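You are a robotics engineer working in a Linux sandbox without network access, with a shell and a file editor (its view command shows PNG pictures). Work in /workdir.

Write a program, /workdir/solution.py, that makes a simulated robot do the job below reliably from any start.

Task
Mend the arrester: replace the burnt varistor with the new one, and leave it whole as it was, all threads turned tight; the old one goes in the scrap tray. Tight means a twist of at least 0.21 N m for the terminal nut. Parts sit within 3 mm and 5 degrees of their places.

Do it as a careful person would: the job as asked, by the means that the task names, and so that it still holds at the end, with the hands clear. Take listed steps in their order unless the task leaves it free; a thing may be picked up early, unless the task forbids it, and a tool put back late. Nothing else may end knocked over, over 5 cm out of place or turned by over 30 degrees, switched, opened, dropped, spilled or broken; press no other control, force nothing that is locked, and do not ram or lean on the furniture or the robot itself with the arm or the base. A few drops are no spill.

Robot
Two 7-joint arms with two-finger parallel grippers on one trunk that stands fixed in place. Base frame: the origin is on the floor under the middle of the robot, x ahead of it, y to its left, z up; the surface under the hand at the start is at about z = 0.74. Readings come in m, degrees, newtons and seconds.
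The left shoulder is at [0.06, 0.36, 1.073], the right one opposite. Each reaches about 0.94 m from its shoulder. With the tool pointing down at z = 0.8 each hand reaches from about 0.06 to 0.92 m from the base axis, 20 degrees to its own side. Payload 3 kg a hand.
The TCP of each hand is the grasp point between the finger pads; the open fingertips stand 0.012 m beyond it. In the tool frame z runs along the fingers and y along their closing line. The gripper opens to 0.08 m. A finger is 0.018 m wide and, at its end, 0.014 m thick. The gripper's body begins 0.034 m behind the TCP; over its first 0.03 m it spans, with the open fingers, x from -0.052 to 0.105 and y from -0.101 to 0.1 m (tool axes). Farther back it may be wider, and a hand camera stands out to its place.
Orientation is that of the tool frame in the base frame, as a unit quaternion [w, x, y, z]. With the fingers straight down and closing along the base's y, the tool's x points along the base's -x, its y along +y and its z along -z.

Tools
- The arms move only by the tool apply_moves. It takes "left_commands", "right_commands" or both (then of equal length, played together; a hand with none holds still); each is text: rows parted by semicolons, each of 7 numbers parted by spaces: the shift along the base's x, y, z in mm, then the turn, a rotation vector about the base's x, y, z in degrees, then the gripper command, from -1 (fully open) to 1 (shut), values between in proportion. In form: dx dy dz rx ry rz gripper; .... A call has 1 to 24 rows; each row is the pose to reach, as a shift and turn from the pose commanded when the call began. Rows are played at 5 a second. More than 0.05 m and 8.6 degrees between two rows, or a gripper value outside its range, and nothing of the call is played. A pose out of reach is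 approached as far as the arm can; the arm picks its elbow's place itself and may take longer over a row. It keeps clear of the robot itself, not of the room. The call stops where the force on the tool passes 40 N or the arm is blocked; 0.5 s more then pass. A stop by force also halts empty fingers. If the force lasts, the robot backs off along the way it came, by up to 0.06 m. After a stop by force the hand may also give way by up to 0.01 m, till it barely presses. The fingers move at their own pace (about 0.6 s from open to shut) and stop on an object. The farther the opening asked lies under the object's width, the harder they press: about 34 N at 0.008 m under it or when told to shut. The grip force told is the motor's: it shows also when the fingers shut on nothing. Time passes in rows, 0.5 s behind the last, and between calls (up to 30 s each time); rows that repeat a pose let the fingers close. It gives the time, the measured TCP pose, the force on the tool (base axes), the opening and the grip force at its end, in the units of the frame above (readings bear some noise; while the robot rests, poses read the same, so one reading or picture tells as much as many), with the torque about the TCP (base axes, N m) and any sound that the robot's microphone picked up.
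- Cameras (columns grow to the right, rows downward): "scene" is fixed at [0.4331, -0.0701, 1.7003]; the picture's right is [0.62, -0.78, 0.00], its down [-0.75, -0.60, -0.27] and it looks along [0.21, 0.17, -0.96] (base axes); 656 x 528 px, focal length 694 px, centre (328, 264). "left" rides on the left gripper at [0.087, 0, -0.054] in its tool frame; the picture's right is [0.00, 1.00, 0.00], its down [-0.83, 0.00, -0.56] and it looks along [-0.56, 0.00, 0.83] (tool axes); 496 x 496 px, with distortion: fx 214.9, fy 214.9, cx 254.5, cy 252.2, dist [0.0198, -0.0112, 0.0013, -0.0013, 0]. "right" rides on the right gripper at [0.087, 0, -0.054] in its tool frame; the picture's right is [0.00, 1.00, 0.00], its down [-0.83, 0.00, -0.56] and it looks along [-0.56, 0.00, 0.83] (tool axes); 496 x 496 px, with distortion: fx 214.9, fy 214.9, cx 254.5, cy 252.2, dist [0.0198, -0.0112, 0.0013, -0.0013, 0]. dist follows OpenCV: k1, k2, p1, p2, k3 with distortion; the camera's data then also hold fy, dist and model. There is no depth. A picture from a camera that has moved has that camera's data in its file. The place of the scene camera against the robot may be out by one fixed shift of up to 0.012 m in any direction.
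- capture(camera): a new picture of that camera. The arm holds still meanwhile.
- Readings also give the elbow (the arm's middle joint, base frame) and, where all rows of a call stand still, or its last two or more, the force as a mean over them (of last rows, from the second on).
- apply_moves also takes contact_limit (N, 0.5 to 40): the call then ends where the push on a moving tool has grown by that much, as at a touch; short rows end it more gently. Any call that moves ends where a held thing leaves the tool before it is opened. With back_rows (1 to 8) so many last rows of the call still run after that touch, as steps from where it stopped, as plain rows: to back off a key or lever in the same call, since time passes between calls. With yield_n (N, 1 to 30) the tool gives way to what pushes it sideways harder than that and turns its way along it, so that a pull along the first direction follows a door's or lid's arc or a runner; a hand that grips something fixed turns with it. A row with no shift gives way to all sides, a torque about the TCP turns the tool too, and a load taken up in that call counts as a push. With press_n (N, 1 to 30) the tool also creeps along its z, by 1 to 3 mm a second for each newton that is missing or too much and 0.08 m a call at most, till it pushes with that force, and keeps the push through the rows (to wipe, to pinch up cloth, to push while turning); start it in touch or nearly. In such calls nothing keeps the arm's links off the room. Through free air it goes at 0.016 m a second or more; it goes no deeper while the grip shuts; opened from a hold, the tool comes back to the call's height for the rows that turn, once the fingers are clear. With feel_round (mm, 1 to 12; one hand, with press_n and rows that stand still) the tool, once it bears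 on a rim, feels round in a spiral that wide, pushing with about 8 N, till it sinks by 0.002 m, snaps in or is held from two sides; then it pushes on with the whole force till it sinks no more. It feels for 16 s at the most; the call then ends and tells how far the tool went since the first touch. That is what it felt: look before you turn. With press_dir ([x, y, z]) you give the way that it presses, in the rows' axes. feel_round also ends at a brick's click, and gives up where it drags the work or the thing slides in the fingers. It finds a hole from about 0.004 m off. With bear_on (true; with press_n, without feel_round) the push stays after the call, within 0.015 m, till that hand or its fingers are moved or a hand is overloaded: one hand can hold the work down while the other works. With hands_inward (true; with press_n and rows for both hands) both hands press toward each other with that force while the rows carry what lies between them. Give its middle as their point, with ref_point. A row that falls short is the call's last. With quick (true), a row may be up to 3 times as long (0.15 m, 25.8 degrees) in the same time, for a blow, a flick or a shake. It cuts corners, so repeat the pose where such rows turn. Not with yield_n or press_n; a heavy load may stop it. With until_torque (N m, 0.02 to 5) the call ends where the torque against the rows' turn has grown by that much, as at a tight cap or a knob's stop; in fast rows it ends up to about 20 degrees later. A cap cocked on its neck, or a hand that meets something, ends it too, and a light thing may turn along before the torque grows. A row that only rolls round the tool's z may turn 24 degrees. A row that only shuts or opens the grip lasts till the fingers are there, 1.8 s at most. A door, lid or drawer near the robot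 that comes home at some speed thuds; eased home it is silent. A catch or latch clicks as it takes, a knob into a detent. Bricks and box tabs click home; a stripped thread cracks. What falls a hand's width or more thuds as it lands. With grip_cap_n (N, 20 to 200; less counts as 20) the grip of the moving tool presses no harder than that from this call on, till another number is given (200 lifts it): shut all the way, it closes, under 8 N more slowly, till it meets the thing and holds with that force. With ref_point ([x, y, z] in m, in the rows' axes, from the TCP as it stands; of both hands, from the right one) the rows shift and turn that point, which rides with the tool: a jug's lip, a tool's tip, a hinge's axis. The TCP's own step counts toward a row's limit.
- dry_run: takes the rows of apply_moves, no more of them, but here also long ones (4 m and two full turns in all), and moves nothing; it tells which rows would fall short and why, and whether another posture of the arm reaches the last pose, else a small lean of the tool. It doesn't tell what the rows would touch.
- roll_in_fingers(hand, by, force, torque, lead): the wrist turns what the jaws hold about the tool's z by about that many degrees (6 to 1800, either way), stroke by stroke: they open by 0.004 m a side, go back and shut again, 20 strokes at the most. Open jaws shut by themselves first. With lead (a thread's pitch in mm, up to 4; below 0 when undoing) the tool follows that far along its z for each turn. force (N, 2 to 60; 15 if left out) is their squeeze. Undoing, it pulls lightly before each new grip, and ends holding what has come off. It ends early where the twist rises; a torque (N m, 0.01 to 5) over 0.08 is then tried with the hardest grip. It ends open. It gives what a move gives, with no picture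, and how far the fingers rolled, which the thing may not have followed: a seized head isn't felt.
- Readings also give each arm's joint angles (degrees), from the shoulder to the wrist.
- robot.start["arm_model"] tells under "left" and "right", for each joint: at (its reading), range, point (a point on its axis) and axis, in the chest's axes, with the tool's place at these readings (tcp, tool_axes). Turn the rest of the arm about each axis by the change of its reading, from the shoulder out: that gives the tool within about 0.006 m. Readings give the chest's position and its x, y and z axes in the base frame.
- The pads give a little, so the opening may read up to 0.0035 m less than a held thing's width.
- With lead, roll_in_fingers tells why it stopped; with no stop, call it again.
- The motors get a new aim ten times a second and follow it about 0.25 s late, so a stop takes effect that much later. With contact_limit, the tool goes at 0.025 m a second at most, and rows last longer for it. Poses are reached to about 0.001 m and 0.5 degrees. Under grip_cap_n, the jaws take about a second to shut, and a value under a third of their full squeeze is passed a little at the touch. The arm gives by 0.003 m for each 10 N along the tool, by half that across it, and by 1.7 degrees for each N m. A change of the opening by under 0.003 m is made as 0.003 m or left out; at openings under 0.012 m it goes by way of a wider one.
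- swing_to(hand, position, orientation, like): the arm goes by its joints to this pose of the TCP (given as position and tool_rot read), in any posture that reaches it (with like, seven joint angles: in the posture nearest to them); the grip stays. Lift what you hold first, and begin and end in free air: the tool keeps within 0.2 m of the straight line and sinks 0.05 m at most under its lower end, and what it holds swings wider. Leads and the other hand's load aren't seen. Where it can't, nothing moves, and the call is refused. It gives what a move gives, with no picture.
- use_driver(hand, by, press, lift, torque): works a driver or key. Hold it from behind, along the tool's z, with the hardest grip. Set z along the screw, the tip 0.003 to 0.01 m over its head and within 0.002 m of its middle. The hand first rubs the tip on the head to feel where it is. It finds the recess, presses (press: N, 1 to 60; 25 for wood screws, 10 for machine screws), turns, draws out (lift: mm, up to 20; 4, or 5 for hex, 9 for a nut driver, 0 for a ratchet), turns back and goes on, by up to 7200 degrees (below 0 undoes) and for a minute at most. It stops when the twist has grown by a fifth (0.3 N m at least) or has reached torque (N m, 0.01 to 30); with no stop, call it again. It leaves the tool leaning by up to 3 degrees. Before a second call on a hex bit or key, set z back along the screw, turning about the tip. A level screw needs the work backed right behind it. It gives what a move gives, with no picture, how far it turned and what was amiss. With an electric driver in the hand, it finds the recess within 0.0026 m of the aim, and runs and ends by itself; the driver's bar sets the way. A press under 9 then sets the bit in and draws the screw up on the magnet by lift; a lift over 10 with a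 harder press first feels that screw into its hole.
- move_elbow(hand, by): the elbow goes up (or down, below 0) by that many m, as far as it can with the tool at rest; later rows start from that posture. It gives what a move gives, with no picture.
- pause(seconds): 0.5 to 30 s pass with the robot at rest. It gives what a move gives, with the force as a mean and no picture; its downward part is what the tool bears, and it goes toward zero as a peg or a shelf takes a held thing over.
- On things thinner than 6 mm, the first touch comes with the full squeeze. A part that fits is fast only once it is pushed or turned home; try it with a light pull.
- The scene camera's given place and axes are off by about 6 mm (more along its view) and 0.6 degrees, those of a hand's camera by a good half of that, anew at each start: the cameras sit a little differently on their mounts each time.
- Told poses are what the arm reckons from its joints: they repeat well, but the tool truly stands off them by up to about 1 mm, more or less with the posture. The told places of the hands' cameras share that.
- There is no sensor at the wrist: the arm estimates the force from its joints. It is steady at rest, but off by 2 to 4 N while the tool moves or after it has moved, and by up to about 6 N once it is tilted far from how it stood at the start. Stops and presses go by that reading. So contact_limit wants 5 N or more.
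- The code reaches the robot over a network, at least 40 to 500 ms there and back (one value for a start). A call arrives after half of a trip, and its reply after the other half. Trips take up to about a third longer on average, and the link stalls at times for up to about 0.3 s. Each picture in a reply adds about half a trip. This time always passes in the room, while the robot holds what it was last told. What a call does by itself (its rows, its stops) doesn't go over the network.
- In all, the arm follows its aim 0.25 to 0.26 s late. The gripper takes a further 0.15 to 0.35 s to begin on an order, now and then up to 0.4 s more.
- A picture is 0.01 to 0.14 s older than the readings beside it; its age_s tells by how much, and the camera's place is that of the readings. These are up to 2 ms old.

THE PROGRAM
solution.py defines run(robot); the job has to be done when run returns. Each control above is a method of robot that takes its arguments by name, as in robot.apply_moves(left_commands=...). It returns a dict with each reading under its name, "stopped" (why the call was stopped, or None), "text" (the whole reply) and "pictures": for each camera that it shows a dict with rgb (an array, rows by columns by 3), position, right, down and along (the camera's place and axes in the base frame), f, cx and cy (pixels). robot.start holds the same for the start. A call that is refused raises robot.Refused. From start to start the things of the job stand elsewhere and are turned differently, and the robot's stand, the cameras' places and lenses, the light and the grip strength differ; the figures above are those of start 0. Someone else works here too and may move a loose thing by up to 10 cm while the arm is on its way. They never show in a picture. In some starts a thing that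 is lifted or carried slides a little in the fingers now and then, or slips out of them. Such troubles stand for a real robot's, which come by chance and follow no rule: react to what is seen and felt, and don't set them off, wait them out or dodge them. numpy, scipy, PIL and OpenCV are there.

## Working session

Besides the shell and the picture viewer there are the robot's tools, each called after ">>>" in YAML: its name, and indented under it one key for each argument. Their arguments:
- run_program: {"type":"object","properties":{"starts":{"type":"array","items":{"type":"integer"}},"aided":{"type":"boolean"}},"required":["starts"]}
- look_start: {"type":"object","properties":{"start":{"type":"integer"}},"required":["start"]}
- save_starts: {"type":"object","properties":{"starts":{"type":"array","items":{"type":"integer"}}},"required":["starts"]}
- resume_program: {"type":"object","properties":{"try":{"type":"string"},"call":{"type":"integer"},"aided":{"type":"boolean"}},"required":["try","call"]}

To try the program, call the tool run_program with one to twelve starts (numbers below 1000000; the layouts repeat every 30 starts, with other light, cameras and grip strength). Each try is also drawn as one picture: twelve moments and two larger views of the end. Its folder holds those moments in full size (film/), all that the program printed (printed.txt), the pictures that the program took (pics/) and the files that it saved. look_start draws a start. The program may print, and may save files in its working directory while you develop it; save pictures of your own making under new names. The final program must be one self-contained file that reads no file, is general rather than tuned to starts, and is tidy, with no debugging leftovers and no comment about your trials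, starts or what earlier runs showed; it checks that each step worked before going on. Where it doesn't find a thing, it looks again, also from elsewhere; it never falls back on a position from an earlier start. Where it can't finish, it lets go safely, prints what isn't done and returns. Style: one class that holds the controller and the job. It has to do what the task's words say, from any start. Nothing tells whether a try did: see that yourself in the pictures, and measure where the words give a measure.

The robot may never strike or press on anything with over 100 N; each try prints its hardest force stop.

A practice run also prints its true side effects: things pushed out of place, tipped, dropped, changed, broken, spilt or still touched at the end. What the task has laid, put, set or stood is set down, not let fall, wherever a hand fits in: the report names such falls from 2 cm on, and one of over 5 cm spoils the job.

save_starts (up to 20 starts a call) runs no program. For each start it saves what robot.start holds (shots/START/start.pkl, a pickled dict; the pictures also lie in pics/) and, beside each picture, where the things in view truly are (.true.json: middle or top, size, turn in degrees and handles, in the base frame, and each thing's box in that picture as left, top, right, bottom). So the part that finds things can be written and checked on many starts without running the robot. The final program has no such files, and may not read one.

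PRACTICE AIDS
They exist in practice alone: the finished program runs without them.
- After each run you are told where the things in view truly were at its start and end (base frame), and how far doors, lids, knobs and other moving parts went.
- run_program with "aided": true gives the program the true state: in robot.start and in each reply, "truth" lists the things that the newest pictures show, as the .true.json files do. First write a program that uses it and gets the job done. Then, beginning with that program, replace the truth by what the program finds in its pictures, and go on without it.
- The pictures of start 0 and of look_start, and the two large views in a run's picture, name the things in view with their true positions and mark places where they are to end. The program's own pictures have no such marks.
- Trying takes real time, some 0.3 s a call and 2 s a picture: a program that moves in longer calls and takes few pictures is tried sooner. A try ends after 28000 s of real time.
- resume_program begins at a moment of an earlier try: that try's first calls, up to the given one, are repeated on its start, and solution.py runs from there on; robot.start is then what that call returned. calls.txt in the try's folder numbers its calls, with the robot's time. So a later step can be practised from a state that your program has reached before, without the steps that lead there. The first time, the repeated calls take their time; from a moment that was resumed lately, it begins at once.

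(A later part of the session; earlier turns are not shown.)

```bash
cd /workdir && sed -n 420,800p core.py
```

```text
        return np.c_[(poses[:, :3] - arm.aim[:3]) * 1000, turns.as_rotvec(degrees=True)]

    def play(self, arm, rows, goal, **options):
        """Plays rows that lead to a pose and keeps track of the commanded pose; False if they were stopped."""
        self.state = self.robot.apply_moves(**self.commands(arm, rows), **options)
        stopped = self.state['stopped'] or ''
        reached, way = self.measured(arm, (arm.aim[3] + goal[3]) / 2), goal - arm.aim
        if "row's line" in stopped and way.any():
            weighted = way * np.repeat([1.0, 1e-6], 3)
            arm.aim = arm.aim + way * ((reached - arm.aim) @ weighted) / (way @ weighted)
        else:
            arm.aim = reached if stopped or 'press_n' in options else goal
        part = arm.held
        if part and ('left the tool' in stopped or self.gap(arm) < part.width - 0.006):
            self.let_go(arm, 'lost')
            raise LookupError(f'the {part.name} slipped out of the fingers')
        return not stopped

    def move(self, arm, goal, step=0.035, **options):
        """Goes straight to a pose; False if the hand was stopped on the way."""
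        way = goal - arm.aim
        count = int(max(np.linalg.norm(way[:3]) / step, np.abs(way[3:]).sum() / 7.5)) + 1
        poses = np.linspace(arm.aim, goal, count + 1)[1:]
        return all(self.play(arm, self.rows_to(arm, leg), leg[-1], **options)
                   for leg in np.array_split(poses, (count + 21) // 22))

    def glide(self, arm, goal, step=0.035):
        """A move through free air, which has to arrive."""
        if np.abs((goal - arm.aim) * np.repeat([1000, 1], 3)).max() < 0.4:
            return
        arrived = self.move(arm, goal, step)
        miss = self.measured(arm, goal[3]) - goal
        if not arrived or np.abs(miss * np.repeat([1000, 2], 3)).max() > 6:
            arm.aim = goal + miss
            raise LookupError(f'the {arm.side} hand did not get where it was sent')
        arm.aim = goal + 0.3 * miss

    def feel_to(self, arm, z, slack=0.002):
        """Goes down to a height; False if something holds the hand up more than slack over it."""
        for _ in range(4):
            before = arm.aim[2]
            self.move(arm, np.r_[arm.aim[:2], z, arm.aim[3:]], 0.002 if before < z + 0.03 else 0.003, contact_limit=7)
            if arm.aim[2] < z + slack or arm.aim[2] > before - 0.0015:
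                break
        return arm.aim[2] < z + slack

    def rise(self, arm, z):
        if z > arm.aim[2]:
            self.glide(arm, np.r_[arm.aim[:2], z, arm.aim[3:]], 0.015)

    def spin(self, arm, by, lead=0.0, step=20, **options):
        """Rolls the wrist about the upright, rising by lead for each turn."""
        way = np.array([0, 0, lead * by / 360, by, 0, 0])
        shares = np.linspace(0, 1, int(np.ceil(abs(by) / step - 0.01)) + 1 if abs(by) > step else 2)[1:]
        return self.play(arm, np.outer(shares, [0, 0, way[2] * 1000, 0, 0, by]), arm.aim + way, **options)

    def set_gap(self, arm, gap):
        grip = max(1 - gap / 0.04, -1.0)
        if grip != arm.grip:
            arm.grip = grip
            self.play(arm, np.zeros((1, 6)), arm.aim)

    # Planning

    def stretch(self, arm, pose):
        """By how much a pose is too far from the shoulder or too near to it; negative within reach."""
        along = tool_axes(pose)[:, 2]
        flange = pose[:3] - 0.207 * along - arm.shoulder
        distance = np.hypot(flange @ along, np.linalg.norm(np.cross(flange, along)) - 0.088)
        return max(distance - 0.7, 0.22 - distance)

    def reaches(self, arm, xy, z=TABLE):
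        return max(self.stretch(arm, upright(xy, height, 0)) for height in (z, ROD_TOP)) < 0

    def yaw_range(self, arm, xy):
        x, y = xy[:2] - arm.shoulder[:2]
        return np.sort(np.degrees(np.arctan2(y, x)) + arm.sign * WRIST_RANGE)

    def yaws(self, arm, xy):
        """The yaws that the wrist allows at a place, in steps from the present one."""
        low, high = self.yaw_range(arm, xy)
        return np.arange(low + (arm.aim[3] - low) % 10, high, 10)

    def wrist(self, arm, pose):
        """Where the middle of the wrist is, give or take the posture that the arm picks."""
        along, inward = tool_axes(pose)[:, 2], np.r_[arm.shoulder[:2] - pose[:2], 0]
        inward -= along * (inward @ along)
        return pose[:3] - 0.207 * along + 0.088 * inward / np.linalg.norm(inward)

    def posts(self, without=None):
        """What stands on the mat, as upright cylinders: x, y, radius, top."""
        things = []
        if self.axis is not None:
            stack_top = self.spare.seat or NUT_SEAT
            things += [(*self.axis, 0.031, STACK_FOOT), (*self.axis, 0.016, stack_top), (*self.axis, 0.006, ROD_TOP)]
        for part in self.parts:
            if part is not without and part.place not in ('hand', 'lost'):
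                points, centre = surface(part), middle(part)[:2]
                things.append((*centre, np.linalg.norm(points[:, :2] - centre, axis=1).max(), points[:, 2].max()))
        return np.reshape(things, (-1, 4))

    def clearances(self, arm, poses, gap, without=None):
        """For each pose the room between the hand with its load and each obstacle, the table first."""
        shape, posts, result = hand_points(gap), self.posts(without), []
        if arm.held and not without:
            shape = np.vstack([shape, surface(arm.held)[::3]])
        for pose in poses:
            points = np.vstack([shape @ tool_axes(pose).T + pose[:3], ring(-0.05, 0.05)[::6] + self.wrist(arm, pose)])
            z, room = points[:, 2], sampled(self.room, ((points[:, :2] - CELLS[0, 0]) / CELL)[:, ::-1])
            apart = [z - TABLE, np.maximum(room + 0.45 * (z - TABLE), z - ROOM_TOP)]
            apart += list(np.maximum(cdist(posts[:, :2], points[:, :2]) - posts[:, 2:3], z - posts[:, 3:]))
            if self.plate:
                apart.append(np.maximum(outside(self.plate, points), z - PLATE_TOP - 0.004))
            if self.tray:
                apart.append(np.maximum(np.abs(outside(self.tray, points) + 0.0025) - 0.0025, z - TRAY_RIM))
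            result.append(np.min(apart, axis=1))
        return np.array(result)

    def feasible(self, arm, pose):
        """Whether the arm gets to a tilted pose from where it is, with its wrist well over the table."""
        if self.stretch(arm, pose) > 0 or self.wrist(arm, pose)[2] < TABLE + 0.1:
            return False
        over, tilted = upright(pose, pose[2] + 0.06, pose[3]), pose + [0, 0, 0.06, 0, 0, 0]
        path = np.vstack([np.linspace(arm.aim, over, 14)[1:-1], np.linspace(over, tilted, 8), pose])
        return 'fall short' not in self.robot.dry_run(**self.commands(arm, self.rows_to(arm, path)))['text']

    def roomiest(self, arm, part, plans, drawbacks):
        """Which plan, a list of poses at a part, leaves the most room; a drawback of 1 weighs as much as a graze."""
        room = np.maximum(self.clearances(arm, np.vstack(plans), part.width + OPENING, part)[:, 1:], -0.3)
        crowding = (np.exp(-room / 0.005) + 0.1 * np.exp(-room / 0.02)).sum(1)
        crowding = np.add.reduceat(crowding, np.cumsum([0] + [len(plan) for plan in plans[:-1]]))
        for k in np.argsort(crowding + drawbacks + [1e-4 * abs(plan[0][3] - arm.aim[3]) for plan in plans]):
            if all(pose[4] == 0 or self.feasible(arm, pose) for pose in plans[k]):
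                return k
        raise LookupError(f'the {arm.side} arm has no posture for this')

    def yaws_across(self, arm, xy, direction):
        """The yaws at which the fingers close across a direction."""
        low, high = self.yaw_range(arm, xy)
        return np.arange(low + (direction - low) % 180, high, 180)

    def best_grip(self, arm, part):
        """The pose for taking a loose part, and the tilt for setting it down, which rights it if it has fallen."""
        top, xy = part.axes[:, 2], middle(part)[:2]
        yaws = self.yaws(arm, xy) if abs(top[2]) > 0.97 else self.yaws_across(arm, xy, heading(top))
        ways = [(yaw, tilt, turn) for yaw in yaws for tilt, turn in tilts_and_turns(part, yaw)]
        if not ways:
            raise RuntimeError(f'the fingers cannot take the {part.name} as it lies')
        drawbacks = [0.7 * (turn == 0) + 0.3 * (tilt != 0) + 0.02 * (tilt > 50) for _, tilt, turn in ways]
        yaw, tilt, turn = ways[self.roomiest(arm, part, [[grip_pose(part, *way)] for way in ways], drawbacks)]
        if turn == 0 and top[2] < 0.99:
            self.blocked_spots.append(xy)
        return grip_pose(part, yaw, tilt, turn), tilt + turn

    def resting_pose(self, arm, spots):
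        """The pose that puts the held part down on one of the spots, with room for righting it if it needs that."""
        part, plans, drawbacks = arm.held, [], []
        for xy in spots:
            for yaw in self.yaws(arm, xy)[::2 if len(spots) > 1 else 1]:
                axes = tool_axes([0, 0, 0, yaw, part.tilt, 0])
                z = self.ground(xy) - (surface(part) @ axes[2]).min()
                pose = np.r_[xy - axes[:2] @ middle(part), z, yaw, part.tilt, 0]
                laid = altered(part, foot=pose[:3] + axes @ part.foot, axes=axes @ part.axes)
                grips = [[grip_pose(laid, later, tilt, turn)] for later in self.yaws_across(arm, xy, yaw)
                         for tilt, turn in tilts_and_turns(laid, later) if turn]
                for grip in grips or [[]]:
                    plans.append([pose] + grip)
                    drawbacks.append(0.1 * (xy - arm.shoulder[:2]) @ laid.axes[:2, 2])
        return plans[self.roomiest(arm, part, plans, drawbacks)][0]

    def clear_height(self, arm, poses):
        """The least height, no lower than the lowest of the poses, at which all of them leave room."""
        poses, margin = np.array(poses), 0.018 if arm.held else 0.011
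        poses[:, 2] = poses[:, 2].min()
        while self.clearances(arm, poses, self.gap(arm)).min() < margin and poses[0, 2] < ROOM_TOP + 0.04:
            poses[:, 2] += 0.005
        return poses[0, 2]

    def travel(self, arm, goal):
        """Goes to a pose after the other arm has made way."""
        for other in self.arms:
            if other is not arm:
                self.rest(other)
        self.cross(arm, goal)

    def cross(self, arm, goal):
        """Goes up as far as needed, across with the hand upright, and down to a pose."""
        corners = [arm.aim, upright(arm.aim, *arm.aim[2:4]), upright(goal, *goal[2:4]), goal]
        height = self.clear_height(arm, np.vstack([np.linspace(*leg, 20) for leg in zip(corners, corners[1:])]))
        self.rise(arm, height)
        if abs(arm.aim[4]) > 2:
            self.glide(arm, upright(arm.aim, *arm.aim[2:4]))
        if np.linalg.norm(goal[:2] - arm.aim[:2]) < 0.01 and abs(goal[3] - arm.aim[3]) > 30 and not arm.held:
            self.spin(arm, goal[3] - arm.aim[3])
        for corner in corners[2:4 if goal[4] else 3]:
            self.glide(arm, np.r_[corner[:2], max(height, goal[2]), corner[3:]])
        self.glide(arm, goal, 0.02)

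    def rest(self, arm):
        home = upright([0.4, 0.45 * arm.sign], 1.12, 0.0)
        if np.linalg.norm(arm.aim[:3] - home[:3]) > 0.02:
            self.cross(arm, home)

    def hover(self, arm, pose, z):
        """Travels to over a pose, as low as there is room and no lower than z."""
        pose = np.r_[pose[:2], z, pose[3:]]
        pose[2] = self.clear_height(arm, [pose])
        self.travel(arm, pose)

    def free_spots(self, part, arms):
        """Places on the mat that these arms reach: a near one for an upright part, else a choice of them."""
        spots, depth = CELLS[::4, ::4].reshape(-1, 2), self.mat[::4, ::4].ravel()
        distance, plain = np.linalg.norm(spots - self.axis, axis=1), part.tilt == 0 and part.axes[2, 2] < -0.99
        margins = [distance - 0.135, depth - (0.09 if plain else 0.06), outside(self.tray, spots) - 0.05 - part.radius]
        margins += [0.2 - np.abs(np.linalg.norm(spots - arm.shoulder[:2], axis=1) - 0.55) for arm in arms]
        margins += [np.linalg.norm(spots - spot, axis=1) - 0.08 for spot in self.blocked_spots]
        for other in self.parts:
            if other is not part and other.place in ('table', 'astray'):
                needed = 0.125 if 'housing' in (part.name, other.name) else 0.08
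                margins.append(np.linalg.norm(spots - middle(other)[:2], axis=1) - needed)
        lack = -np.minimum(margins, 0).sum(0)
        if plain:
            return [spots[np.argmin(10 * lack + distance - 0.3 * np.minimum(depth, 0.2))]]
        spots = spots[lack < lack.min() + 0.005]
        return spots[::len(spots) // 60 + 1]

    def tray_spot(self, arm):
        """Where an arm sets a part down in the tray: the middle, or a little nearer if that is too far."""
        inward = (arm.shoulder[:2] - self.tray.centre) / np.linalg.norm(arm.shoulder[:2] - self.tray.centre)
        beyond = self.stretch(arm, upright(self.tray.centre, TABLE, 0))
        return self.tray.centre + inward * np.clip(beyond + 0.005, 0, 0.016)

    def tray_arms(self):
        return [arm for arm in self.arms if self.reaches(arm, self.tray_spot(arm))]

    def ground(self, xy):
        """The height of what a part stands on at this place."""
        return PLATE_TOP if outside(self.plate, xy) < 0 else TRAY_FLOOR if outside(self.tray, xy) < 0 else TABLE

    def nearest_arms(self, xy):
        return [arm for arm in sorted(self.arms, key=lambda arm: arm is not self.main) if self.reaches(arm, xy)]

    # Seeing

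    def look(self, arm):
        picture = self.robot.capture(camera=arm.side)['pictures'][arm.side]
        pose = self.measured(arm, arm.aim[3])
        axes = tool_axes(pose)
        view = SimpleNamespace(rgb=np.float32(picture['rgb']) / 255, dist=picture.get('dist', np.zeros(5)),
                               focal=np.array([picture['f'], picture.get('fy', picture['f'])]),
                               centre=np.array([picture['cx'], picture['cy']]) - 0.5,
                               position=pose[:3] + axes @ arm.mount.position, axes=axes @ arm.mount.axes)
        view.hidden, view.keys = hand_mask(view, pose[:3], axes, self.gap(arm)), colour_keys(view.rgb)
        return view

    def survey(self, attempt):
        """Three pictures of the whole mat from high up; each attempt takes them from other places."""
        arm, views = self.arms[0], []
        self.set_gap(arm, 0.08)
        for x, y, yaw in (0.55, 0.3, -45), (0.48, 0.08, 0), (0.55, -0.12, 40):
            shift = [0, -0.1, 0.07][attempt % 3]
            self.travel(arm, upright([x + shift, y], 1.06, yaw + 200 * shift))
            views.append(self.look(arm))
        return views

    def map_mat(self, views):
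        """Maps the mat, and the room for the hands: the board and the neighbours lie outside both."""
        share, seen = from_above(views, ['mat', 'red'], TABLE)
        mat = cv2.morphologyEx(np.uint8(share * seen > 0.7), cv2.MORPH_OPEN, np.ones((3, 3)))
        count, labels, stats, _ = cv2.connectedComponentsWithStats(mat)
        if count > 1:
            mat = np.pad(labels == 1 + stats[1:, cv2.CC_STAT_AREA].argmax(), 40)
            mat = (depth_within(depth_within(mat) > -0.065) >= 0.065)[40:-40, 40:-40]
            before = (np.cumsum(mat, axis=0) == 0) & (CELLS[..., 0] < CELLS[mat][:, 0].min() + 0.08)
            self.mat, self.room = depth_within(mat), depth_within(mat | before)

    def without_others(self, view, part, only_nearer=True):
        """The view with the other known things masked, or those of them that may stand in front of the part."""
        posts = self.posts(part)
        apart = np.linalg.norm(np.vstack([middle(part)[:2], posts[:, :2]]) - view.position[:2], axis=1)
        posts = posts[apart[1:] < apart[0] - 0.012] if only_nearer else posts
        return masked(view, [np.vstack([ring(TABLE, r, (x, y)), ring(top, r, (x, y))]) for x, y, r, top in posts])

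    def sighting(self, views, part, area):
        """Where in an area of the plan the colours of a part best show: x and y, and a score from 0 to 1."""
        z = NUT_SEAT + 0.01 if self.axis is None else TABLE + min(part.radius, part.height / 2)
        views, size = [self.without_others(view, part, False) for view in views], np.hypot(part.radius, part.height / 2)
        share, seen = from_above(views, part.colours, z)
        filled = around((share ** 2, seen), 0, 0.9 * part.radius) * area
        score = filled - around((share ** 2, seen), size + 0.006, size + 0.016)
        score *= np.minimum(around(from_above(views, [part.mark], z), 0, size) / 0.05, 1)
        for spot in part.wrong_spots:
            score[near(spot, 0.03)] *= 0.7
        filled *= near(CELLS.reshape(-1, 2)[score.argmax()], 0.8 * size)
        return CELLS[filled > filled.max() - 0.08].mean(0), float(score.max())

    def sight_tray(self, views):
        """Finds the tray's corners; False if the views do not show it whole."""
        share, _ = from_above(views, ['red'], (TRAY_FLOOR + TRAY_RIM) / 2)
        count, labels, stats, _ = cv2.connectedComponentsWithStats(np.uint8((share > 0.5) & (self.mat > -0.03)))
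        if count < 2:
            return False
        cells = CELLS[labels == 1 + stats[1:, cv2.CC_STAT_AREA].argmax()]
        centre, sides, angle = cv2.minAreaRect(np.float32(cells))
        if not (0.09 < min(sides) < 0.14 and 0.12 < max(sides) < 0.175):
            return False
        self.tray = rectangle(centre, angle, (0.065, 0.05) if sides[0] > sides[1] else (0.05, 0.065))
        return True

    def circle(self, arm, part):
        """Four pictures of a part from all sides."""
        views, centre = [], middle(part)
        self.set_gap(arm, 0.08)
        for yaw, lift in zip(self.yaw_range(arm, centre)[1] - [10, 100, 190, 280], (0.076, 0.026, 0.076, 0.026)):
            self.hover(arm, upright(centre, 0, yaw), surface(part)[:, 2].max() + lift)
            views.append(self.look(arm))
        return views

    def camera_shift(self, views, part):
        """Roughly how far the camera sits off its told place, from where the part shows in each view."""
        centre = middle(part)
        pixels = [project(view, np.r_[self.sighting([view], part, near(centre, 0.035))[0], centre[2]]) for view in views]

        def misfit(numbers):
            return np.concatenate([numbers[:3] / 0.005, numbers[3:] / 0.02] + [
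                project(corrected(view, np.r_[numbers[:3], 0, 0, 0]), centre + [*numbers[3:], 0]) - pixel
                for view, pixel in zip(views, pixels)])

        return np.r_[least_squares(misfit, np.zeros(5), loss='soft_l1', f_scale=2).x[:3], 0, 0, 0]

    def examine(self, arm, part, guesses, surroundings=()):
        """Finds from all sides where a part is and which of the guessed axes it has.

        The first time for an arm, the same pictures also tell how its camera sits on the hand.
        """
        views, shift, spread = self.circle(arm, part), np.zeros(6), [0.003] * 3 + [0.1] * 3
        if not arm.calibrated:
            shift, spread = self.camera_shift(views, part), [0.003, 0.003, 0, 0, 0, 0.1] + [0.004] * 3 + [0.008] * 3
        views = [corrected(view, shift) for view in views]
        spots = self.sighting(views, part, near(middle(part), 0.045))[0], middle(part)[:2]
        views = [self.without_others(view, part) for view in views]
        fits = []
        for xy in spots:
            ground = part.seat if surroundings else self.ground(xy)
            fits += [match(views, part, footing(part, axes, xy, ground), axes, spread, (8, 7, 6, 5, 4, 3, 2, 2),
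                           surroundings) for axes in guesses]
            fit = max(fits, key=lambda fit: fit.merit)
            if fit.score > 0.55:
                break
        if fit.score < (0.43 if arm.calibrated else 0.5):
            self.miss(part, 'was not where it seemed to be')
        arm.mount, arm.calibrated = corrected(corrected(arm.mount, shift), fit.camera), True
        part.foot, part.axes, part.wrong_spots = fit.foot, fit.axes, []

    def locate(self, part):
        """Finds out how a part lies that has fallen or been turned over."""
        arms = self.nearest_arms(middle(part))
        if not arms:
            raise RuntimeError(f'the {part.name} is out of reach')
        self.examine(arms[0], part, attitudes(part))
        if part.reversible and part.axes[2, 2] < 0:
            part.foot, part.axes = part.foot + part.axes[:, 2] * part.height, part.axes @ DOWN
        xy, part.place = middle(part)[:2], 'astray'
        if part.axes[2, 2] > 0.99 and abs(part.foot[2] - self.ground(xy)) < 0.004:
            part.foot, part.axes = np.r_[xy, self.ground(xy)], LEVEL
            part.place = 'table' if self.ground(xy) == TABLE else 'astray'

    def measure(self, views, part):
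        """Fits the place of a parked part, which may have been moved; False if it is not seen."""
        spot, score = self.sighting(views[-1:], part, near(middle(part), 0.12))
        guesses = [np.zeros(2)] + ([spot - middle(part)[:2]] if score > 0.3 else [])
        views, fits = [self.without_others(view, part) for view in views], []
        for shift in np.vstack([[0, 0], RING[::8] * 0.005, RING[4::8] * 0.011]):
            fits += [match(views, part, part.foot + [*guess + shift, 0], part.axes, [0.004] * 2) for guess in guesses]
            best = max(fits, key=lambda fit: fit.score)
            if best.score > 0.7:
                break
        if best.score > 0.5:
            part.foot = best.foot
        return best.score > 0.5
```

```bash
cd /workdir && sed -n 800,1250p core.py; cat mk.sh sm.sh lg.sh
```

```text
    def height_on_rod(self, part):
        """Looks how far over its seat a part sits on the rod; None if it is not seen there."""
        self.hover(self.main, upright(self.axis, 0, self.main.aim[3]), max(part.seat + part.height, ROD_TOP) + 0.025)
        view = self.look(self.main)
        best = max((match([view], part, np.r_[self.axis, z], LEVEL, [0.0003, 0.0003, 0.003])
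                    for z in np.arange(part.seat, ROD_TOP + 0.004, 0.004)[:16]), key=lambda fit: fit.score)
        return best.foot[2] - part.seat if best.score > 0.5 else None

    def find_in_tray(self, arm, part):
        """Makes sure from close by that a part lies in the tray."""
        low, high = self.yaw_range(arm, self.tray.centre)
        for yaw in np.clip(arm.aim[3], low, high), (low + high) / 2 + 90, (low + high) / 2 - 90:
            self.hover(arm, upright(self.tray_spot(arm), 0, yaw), TABLE + 0.1)
            spot, score = self.sighting([self.look(arm)], part, outside(self.tray, CELLS) < -0.012)
            if score > 0.5:
                part.place, part.foot = 'tray', np.r_[spot, TRAY_FLOOR]
                return
        self.miss(part, 'does not show in the tray')

    def miss(self, part, how):
        part.place = 'lost'
        part.wrong_spots.append(middle(part))
        raise LookupError(f'the {part.name} {how}')

    def search(self, part):
        """Finds a lost part: on the rod, by what has changed since the first survey, or by its colours alone."""
        for arm in self.arms:
            self.set_gap(arm, 0.08)
        if part.seat and np.linalg.norm(part.foot[:2] - self.axis) < 0.03:
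            lift = self.height_on_rod(part)
            if lift is not None:
                part.foot, part.axes = np.r_[self.axis, part.seat + lift], LEVEL
                part.place = 'arrester' if lift < 0.002 and part is not self.nut else 'rod'
                return
        within_reach = np.any([near(arm.shoulder, 0.77) for arm in self.arms], axis=0)
        for attempt in range(3 if len(part.wrong_spots) < 5 else 0):
            views, area = self.survey(self.first_survey + attempt), (self.mat > 0) & ~near(self.axis, 0.07)
            self.sight_tray(views)
            if attempt == 0:
                views = list(map(news, views, self.first_views))
                area = (self.mat > 0) | (self.room < 0) & (self.room > -0.12)
            spot, score = self.sighting(views, part, area & within_reach)
            if score > 0.35:
                part.place, part.foot, part.axes = 'astray', np.r_[spot, self.ground(spot)], LEVEL
                if part.scrap and outside(self.tray, spot) < -0.005 and self.tray_arms():
                    return self.find_in_tray(self.tray_arms()[0], part)
                return self.locate(part)
        raise RuntimeError(f'the {part.name} is nowhere to be seen')

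    # Handling

    def grasp(self, arm, part):
        self.set_gap(arm, 0.0)
        if abs(self.gap(arm) - part.width + 0.001) > 0.003:
            self.set_gap(arm, part.width + OPENING)
            part.place = 'lost'
            raise LookupError(f'the fingers did not get hold of the {part.name}')
        axes = tool_axes(arm.aim)
        arm.held, part.place = part, 'hand'
        part.foot, part.axes = (part.foot - arm.aim[:3]) @ axes, axes.T @ part.axes

    def let_go(self, arm, place):
        """Notes that the held part stays behind where it is."""
        part, arm.held, axes = arm.held, None, tool_axes(arm.aim)
        part.place, part.foot, part.axes, part.tilt = place, arm.aim[:3] + axes @ part.foot, axes @ part.axes, 0.0

    def release(self, arm, place, ground):
        """Opens the fingers and rises from a part that rests at this height."""
        part = arm.held
        self.let_go(arm, place)
        part.foot[2] += ground - surface(part)[:, 2].min()
        self.set_gap(arm, part.width + 0.014)
        self.rise(arm, max(surface(part)[:, 2].max() + 0.03, arm.aim[2] + 0.02))

    def lower_around(self, arm, part, z):
        """Lowers the open fingers to both sides of a part."""
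        if not self.feel_to(arm, z):
            self.rise(arm, arm.aim[2] + 0.04)
            part.place = 'lost'
            raise LookupError(f'the fingers met something over the {part.name}')

    def follow(self, arm, part, views, most=1.0):
        """Adds a look at a parked part to the views and gives how far off it is, as a change of pose."""
        before = part.foot
        if part.place == 'table':
            views.append(self.look(arm))
            if not self.measure(views, part):
                part.place = 'lost'
                raise LookupError(f'the {part.name} is not where it was')
        if np.linalg.norm(part.foot - before) > most:
            raise LookupError(f'the {part.name} has moved')
        return np.r_[part.foot - before, 0, 0, 0]

    def pick_up(self, arm, part):
        """Takes a loose part; a parked one is looked at from above, and again from between the fingers."""
        if not arm.calibrated:
            self.examine(arm, part, [part.axes])
        self.set_gap(arm, part.width + OPENING)
        (pose, tilt), views = self.best_grip(arm, part), []
        self.hover(arm, pose, surface(part)[:, 2].max() + 0.03)
        pose += self.follow(arm, part, views, 0.012)
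        self.glide(arm, np.r_[pose[:2], arm.aim[2], pose[3:]])
        self.lower_around(arm, part, pose[2])
        self.glide(arm, pose + self.follow(arm, part, views, 0.004))
        self.grasp(arm, part)
        part.tilt = tilt
        self.rise(arm, pose[2] + 0.02)

    def take_off(self, arm, part):
        """Takes the topmost part from the rod."""
        z = max(part.foot[2] + part.hold, LOWEST_GRIP)
        if z - 0.012 > part.foot[2] + part.height - 0.004:
            raise RuntimeError(f'the {part.name} sits too low on the rod for the fingers')
        self.set_gap(arm, part.width + OPENING)
        low, high = self.yaw_range(arm, self.axis)
        yaw = low if part is self.nut else np.clip(arm.aim[3], low + 50, high - 50)
        self.hover(arm, upright(self.axis, 0, yaw), part.foot[2] + part.height + 0.025)
        self.lower_around(arm, part, z)
        self.grasp(arm, part)
        if part is self.nut:
            self.unscrew(arm)
        self.rise(arm, self.over_rod(arm))

    def over_rod(self, arm):
        """The height of the hand at which the held part is clear of the rod."""
        return ROD_TOP + arm.held.foot[2] + 0.019

    def threaded(self, arm):
        """Pulls lightly to feel whether the held nut is on its thread; if it is not, it stays lifted."""
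        z, before = arm.aim[2], self.height(arm)
        self.move(arm, arm.aim + [0, 0, 0.006, 0, 0, 0], 0.0025, contact_limit=7)
        if self.height(arm) > before + 0.0035:
            return False
        self.move(arm, np.r_[arm.aim[:2], z, arm.aim[3:]])
        return True

    def wind_back(self, arm, yaw):
        """Lets go of the threaded nut and turns the wrist back, with the fingers beside it."""
        if arm.held:
            self.let_go(arm, 'rod')
        self.nut.foot = np.r_[self.axis, max(self.nut.foot[2], NUT_SEAT)]
        self.set_gap(arm, self.nut.width + 0.008)
        self.spin(arm, yaw - arm.aim[3])
        self.glide(arm, upright(self.axis, self.nut.foot[2] + self.nut.hold, yaw))

    def unscrew(self, arm):
        low, high = self.yaw_range(arm, self.axis)
        for _ in range(14):
            self.spin(arm, high - arm.aim[3], PITCH)
            if not self.threaded(arm):
                return
            self.wind_back(arm, low)
            self.grasp(arm, self.nut)
        raise RuntimeError('the nut does not come off')

    def set_down(self, arm, spots, place):
        """Lowers the held part by feel till it rests, lets go and looks whether it has stayed."""
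        part, pose = arm.held, self.resting_pose(arm, spots)
        self.hover(arm, pose, pose[2] + 0.019)
        self.feel_to(arm, pose[2] - 0.006, 0.008)
        if not -0.0045 < self.height(arm) - pose[2] < 0.014:
            self.rise(arm, arm.aim[2] + 0.02)
            self.blocked_spots.append(pose[:2])
            raise LookupError(f'the {part.name} found no firm ground')
        self.release(arm, place, self.ground(pose[:2]))
        if place == 'tray':
            self.find_in_tray(arm, part)
        elif pose[4] or part.axes[2, 2] < 0.99:
            self.locate(part)
        else:
            self.follow(arm, part, [])

    def park(self, arm, *others):
        self.set_down(arm, self.free_spots(arm.held, [arm, *others]), 'table')

    def scrap(self, arm):
        for lift in 0.15, 0.22:
            self.hover(arm, self.resting_pose(arm, [self.tray_spot(arm)]), TABLE + lift)
            if self.sight_tray([self.look(arm)]):
                if not self.reaches(arm, self.tray_spot(arm)):
                    raise LookupError('the tray has moved out of reach')
                return self.set_down(arm, [self.tray_spot(arm)], 'tray')
        part = arm.held
        self.park(arm, self.main)
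        part.place = 'lost'
        raise LookupError('the tray is not where it was')

    def put_on(self, arm):
        """Slides the held part down the rod to its seat, or screws it on if it is the nut."""
        part = arm.held
        low, high = self.yaw_range(arm, self.axis)
        as_before = low - 40 + (-heading((DOWN @ part.axes)[:, 0]) - low + 40) % 360
        yaw = high if part is self.nut else np.clip(as_before if part is self.housing else arm.aim[3], low, high)
        self.travel(arm, upright(self.axis, self.over_rod(arm), yaw))
        if not (self.start_thread(arm) if part is self.nut else self.slide_down(arm)):
            self.rise(arm, self.over_rod(arm) + 0.005)
            self.park(arm)
            self.locate(part)
            raise LookupError(f'the {part.name} did not go on the rod')
        if part is self.nut:
            self.tighten(arm)
        else:
            self.release(arm, 'arrester', part.seat)
        lift = self.height_on_rod(part)
        part.place = 'arrester' if lift is not None and lift < 0.002 else 'lost'
        if part.place == 'lost':
            raise LookupError(f'the {part.name} does not sit on its seat')

    def slide_down(self, arm):
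        """Lowers the held part on the rod, feeling for the hole if it catches; False if it stays high."""
        z = max(arm.held.seat + arm.held.foot[2], LOWEST_GRIP)
        if not self.feel_to(arm, max(z - 0.003, LOWEST_GRIP), 0.005):
            self.play(arm, np.zeros((3, 6)), arm.aim, press_n=8, feel_round=4)
        return arm.aim[2] < z + 0.009

    def start_thread(self, arm):
        """Sets the held nut on the rod and turns it once under a light push; False if the thread has not caught."""
        self.feel_to(arm, ROD_TOP + self.nut.foot[2] - 0.004, 0.005)
        self.nut.foot[2] = self.height(arm) - ROD_TOP
        self.spin(arm, self.yaw_range(arm, self.axis)[0] - arm.aim[3], PITCH, press_n=5)
        return self.threaded(arm)

    def tighten(self, arm):
        """Turns the nut down stroke by stroke, till it holds against the fingers with the twist asked for."""
        low, high = self.yaw_range(arm, self.axis)
        for _ in range(12):
            self.wind_back(arm, high)
            self.grasp(arm, self.nut)
            if arm.aim[2] - self.nut.hold > NUT_SEAT + 0.0002:
                self.spin(arm, low - high, PITCH)
                continue
            self.spin(arm, -180)
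            loaded = self.twist(arm)
            self.wind_back(arm, high - 180)
            if loaded - self.twist(arm) >= TIGHT:
                return
        raise RuntimeError('the nut does not get tight')

    def twist(self, arm):
        """Turns the wrist on in small steps and gives the high readings of the twist against that, in N m."""
        readings = []
        for _ in range(16):
            self.spin(arm, -3)
            readings.append(self.state[arm.side + '_moment'][2])
        return np.mean(sorted(readings)[-4:])

    def bring(self, part, goal):
        """Gets a part to the table, the tray or its seat, and tries again where a step fails."""
        for _ in range(24):
            try:
                if part.place == 'lost':
                    self.search(part)
                else:
                    self.carry(part, goal)
            except LookupError as trouble:
                print(f'Trying again: {trouble}.')
                part.place = 'lost' if part.place == 'astray' else part.place
            if part.place == goal:
                return
        raise RuntimeError(f'the {part.name} does not get to the {goal}')

    def carry(self, part, goal):
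        """Takes a part to its goal, or to the table if it has to be righted or handed to the other arm first."""
        able = self.tray_arms() if goal == 'tray' else [self.main]
        if part.place in ('table', 'astray'):
            close = self.nearest_arms(middle(part))
        else:
            close = [arm for arm in self.arms if arm.held is part] or [self.main]
        if not able or not close:
            raise RuntimeError(f'the {part.name} or the {goal} is out of reach')
        sides = [arm.side for arm in able]
        arm = next((arm for arm in close if arm.side in sides), close[0])
        if part.place in ('arrester', 'rod'):
            self.take_off(arm, part)
        elif part.place != 'hand':
            self.pick_up(arm, part)
        if goal == 'tray' and arm.side in sides:
            self.scrap(arm)
        elif goal == 'arrester' and arm.side in sides and part.tilt == 0 and part.axes[2, 2] < -0.99:
            self.put_on(arm)
        else:
            self.park(arm, able[0])

    # The job

    def find_work(self):
        """Maps the mat and finds the arrester, the tray and the new varistor."""
        below = shifted(self.housing.model, HOUSING_SEAT - NUT_SEAT) + shifted(plate_model(), -NUT_SEAT)
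        for attempt in range(4):
            try:
                views = self.survey(attempt)
                self.map_mat(views)
                spot, score = self.sighting(views, self.nut, self.mat > 0.04)
                if score < 0.3 or not self.sight_tray(views):
                    raise LookupError('the arrester or the tray is not in sight')
                self.nut.place, self.nut.foot = 'arrester', np.r_[spot, NUT_SEAT]
                self.main = next((arm for arm in self.arms if self.reaches(arm, spot, 1.0)), self.main)
                self.examine(self.main, self.nut, [turned(UP * k * np.pi / 24) for k in range(12)], below)
                break
            except LookupError as trouble:
                print(f'Trying again: {trouble}.')
        else:
            raise RuntimeError('the arrester and the tray were not found')
        self.axis = self.nut.foot[:2].copy()
        self.plate = rectangle(self.axis, heading(self.nut.axes[:, 0]), (0.055, 0.055))
        self.housing.place, self.housing.foot = 'arrester', np.r_[self.axis, HOUSING_SEAT]
        self.first_survey, self.first_views = attempt, views
        spot, score = self.sighting(views, self.spare, self.mat > 0)
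        if score > 0.3:
            self.spare.place, self.spare.foot = 'table', np.r_[spot, TABLE]

    def read_stack(self):
        """Looks at the bared stack; gives the burnt varistor and the sound ones over it, from the bottom up."""
        arm, seats = self.main, STACK_FOOT + self.spare.height * np.arange(4)
        low, high = self.yaw_range(arm, self.axis)
        for yaw in np.clip(arm.aim[3], low + 50, high - 50), low + 20, high - 20:
            self.hover(arm, upright(self.axis, 0, yaw), ROD_TOP + 0.02)
            view = self.look(arm)
            side = ring(0, self.spare.radius, self.axis)
            side = side[np.argsort(np.linalg.norm(side - view.position, axis=1))[:13]]
            green = np.array([np.mean([sampled(np.float32(view.keys['green']), project(view, side + UP * (seat + z)))
                                       for z in (0.008, 0.011, 0.014)]) for seat in seats])
            if np.sum(green < 0.15) == 1 and np.sum(green > 0.3) == 3:
                level = int(green.argmin())
                stack = [new_part('varistor' if k > level else 'burnt varistor', seats[k]) for k in range(level, 4)]
                for part in stack:
                    part.place, part.foot = 'arrester', np.r_[self.axis, part.seat]
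                self.parts += stack
                self.spare.seat = seats[level]
                return stack[0], stack[1:]
        raise RuntimeError('no single burnt varistor shows in the stack')

    def mend(self):
        self.find_work()
        self.bring(self.nut, 'table')
        self.bring(self.housing, 'table')
        self.undone.pop(0)
        burnt, upper = self.read_stack()
        for part in upper[::-1]:
            self.bring(part, 'table')
        self.bring(burnt, 'tray')
        self.undone.pop(0)
        self.bring(self.spare, 'arrester')
        self.undone.pop(0)
        for part in upper + [self.housing]:
            self.bring(part, 'arrester')
        self.undone.pop(0)
        self.bring(self.nut, 'arrester')
        self.undone.pop(0)

    def withdraw(self):
        """Sets down whatever is still held and takes both hands clear."""
        for arm in self.arms:
            try:
                if arm.held and np.linalg.norm(arm.aim[:2] - self.axis) < 0.01 \
                        and arm.aim[2] - arm.held.foot[2] < ROD_TOP:
                    self.release(arm, 'rod', arm.aim[2] - arm.held.foot[2])
                elif arm.held:
                    self.park(arm)
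            except (RuntimeError, LookupError, self.robot.Refused) as trouble:
                print(f'While letting go: {trouble}.')
            try:
                self.rest(arm)
            except (LookupError, self.robot.Refused) as trouble:
                print(f'While withdrawing: {trouble}.')

    def run(self):
        try:
            self.mend()
            print('The arrester is mended.')
        except (RuntimeError, LookupError, self.robot.Refused) as trouble:
            print(f'Giving up: {trouble}. Not done: {", ".join(self.undone)}.')
        self.withdraw()


def run(robot):
    Mender(robot).run()
#!/bin/bash
# mk.sh final | dev [drops chance which]
cd /workdir; if [ "$1" = final ]; then cp core.py solution.py; else cat core.py dev.py | sed "s/^DROPS, CHANCE, WHICH = .*/DROPS, CHANCE, WHICH = ${2:-0}, ${3:-0}, '$4'/" > solution.py; fi; python -c "import solution"
#!/bin/bash
# one-line summaries of a run's logs
for d in /workdir/runs/$1_start*; do python - $d <<'P'
import sys,re
t=open(sys.argv[1]+'/log.txt').read()
tw=[float(x) for x in re.findall(r'twist (-?[\d.]+)',t)]
y0=re.findall(r'start thread \[(-?[\d.]+)',t); y1=re.findall(r'twist \S+ \[(-?[\d.]+)',t)
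sc=[float(x) for x in re.findall(r'(?:measure|on rod)#.*score ([\d.]+)',t)]
print(sys.argv[1].split('start')[-1],'cal',re.findall(r"examine#.*?', ([\d.]+),",t)[:1],'twist',[round(a-b,2) for a,b in zip(tw[::2],tw[1::2])],'dyaw',(float(y1[-1])-float(y0[-1]))%360 if y0 and y1 else None,
 'minscore',min(sc or [0]),'feel',t.count('feel_round'),'slid',t.count('SLID'),'rooms',[int(float(x)) for x in re.findall(r'room (-?[\d.]+)',t)],re.findall(r'Trying again: the (.*)\.',t))
P
done
#!/bin/bash
cat /workdir/runs/$1_start$2/log.txt | sed 's/stopped in row//; s/(left hand)://; s/(right hand)://; s/; the commanded pose is now the measured one/ M/; s/contact_limit/cl/; s/  */ /g; s/axis \[0. 0. 1.\] //' | cut -c1-${3:-170}
```

```bash
cd /workdir; for r in 021 022 023 024 025; do ./sm.sh $r | cut -c1-110; done
```

```text
20 cal ['0.77'] twist [0.36] dyaw 107.0 minscore 0.59 feel 1 slid 0 rooms [31, 42, 25, 9, 9, 15, 20, 50, 33] [
21 cal ['0.72'] twist [0.37] dyaw 108.0 minscore 0.68 feel 0 slid 0 rooms [26, 48, 18, 10, 10, 35, 15, 48, 33]
22 cal ['0.78'] twist [] dyaw None minscore 0.39 feel 0 slid 0 rooms [31, 41, 34, 48, 19, 41, 21, 11, 31, 18, 
23 cal ['0.86'] twist [] dyaw None minscore 0.49 feel 0 slid 0 rooms [31, 16, 18, 18, 17, 10, 28, 12] ['nut ha
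25 cal ['0.8'] twist [] dyaw None minscore 0.35 feel 0 slid 0 rooms [25, 15, 5, -1, 20, 14, 8, 11, 4, 2, 20, 1
26 cal ['0.73'] twist [0.27] dyaw 109.0 minscore 0.66 feel 1 slid 0 rooms [26, 38, 28, 10, 10, 15, 32, 51, 33]
22 cal ['0.79'] twist [0.4] dyaw 109.0 minscore 0.66 feel 0 slid 0 rooms [40, 0, 23, 45, 72, 67, 34, 8, 8, 24,
23 cal ['0.85'] twist [0.35] dyaw 108.0 minscore 0.3 feel 0 slid 0 rooms [33, 37, 21, 78, 33, 50, 27, 7, 7, 27
25 cal ['0.8'] twist [0.39] dyaw 109.0 minscore 0.64 feel 0 slid 0 rooms [26, 46, 28, 8, 8, 32, 38, 29, 47, 33
27 cal ['0.73'] twist [0.47] dyaw 107.0 minscore 0.62 feel 0 slid 0 rooms [33, 64, 15, 8, 8, 29, 15, 65, 41, -
1 cal ['0.82'] twist [0.33] dyaw 109.0 minscore 0.6 feel 0 slid 0 rooms [33, 58, 25, 40, 10, 15, 60, 40] ['var
28 cal ['0.71'] twist [0.35] dyaw 103.0 minscore 0.6 feel 0 slid 0 rooms [33, 49, 21, 8, 27, 42, 50, 38] ['var
29 cal ['0.73'] twist [] dyaw None minscore 0.77 feel 0 slid 0 rooms [33, 60, 32, 50, 51, 50, 50, 72] ['varist
9 cal ['0.79'] twist [] dyaw None minscore 0.87 feel 0 slid 0 rooms [25, 47, 17] ['varistor slipped out of the
0 cal ['0.77'] twist [0.39] dyaw 108.0 minscore 0.7 feel 0 slid 0 rooms [30, 59, 40, 61, 33, 23, 25, 8, 8, 19,
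12 cal ['0.75'] twist [] dyaw None minscore 0.79 feel 0 slid 2 rooms [32, 72, 25, 25, 24, 31, 45] ['housing sl
6 cal ['0.86'] twist [0.34] dyaw 109.0 minscore 0.72 feel 1 slid 0 rooms [39, 47, 9, 52, 52, 54, 52, 54, 51, 5
10 cal ['0.81'] twist [0.33] dyaw 108.0 minscore 0.66 feel 0 slid 0 rooms [33, 59, 30, 8, 8, 32, 31, 55, 42] [
11 cal ['0.77'] twist [0.3] dyaw 97.0 minscore 0.69 feel 0 slid 0 rooms [26, 64, 21, 8, 8, 23, 34, 63, 29] ['v
2 cal ['0.86'] twist [0.39] dyaw 109.0 minscore 0.62 feel 0 slid 1 rooms [37, 47, 32, 8, 8, 28, 29, 49, 33] []
3 cal ['0.77'] twist [0.36] dyaw 109.0 minscore 0.7 feel 0 slid 0 rooms [33, 57, 28, 8, 8, 8, 22, 32, 70, 33] 
4 cal ['0.84'] twist [0.38] dyaw 109.0 minscore 0.78 feel 0 slid 0 rooms [25, 52, 18, 8, 8, 35, 16, 64, 39] []
5 cal ['0.8'] twist [0.32] dyaw 108.0 minscore 0.75 feel 0 slid 0 rooms [26, 54, 35, 8, 8, 14, 35, 53, 33] []
7 cal ['0.8'] twist [0.24] dyaw 109.0 minscore 0.69 feel 0 slid 0 rooms [26, 62, 18, 8, 8, 35, 24, 50, 44] []
8 cal ['0.71'] twist [0.31] dyaw 110.0 minscore 0.61 feel 0 slid 0 rooms [33, 53, 29, 8, 8, 35, 27, 53, 44] []
```

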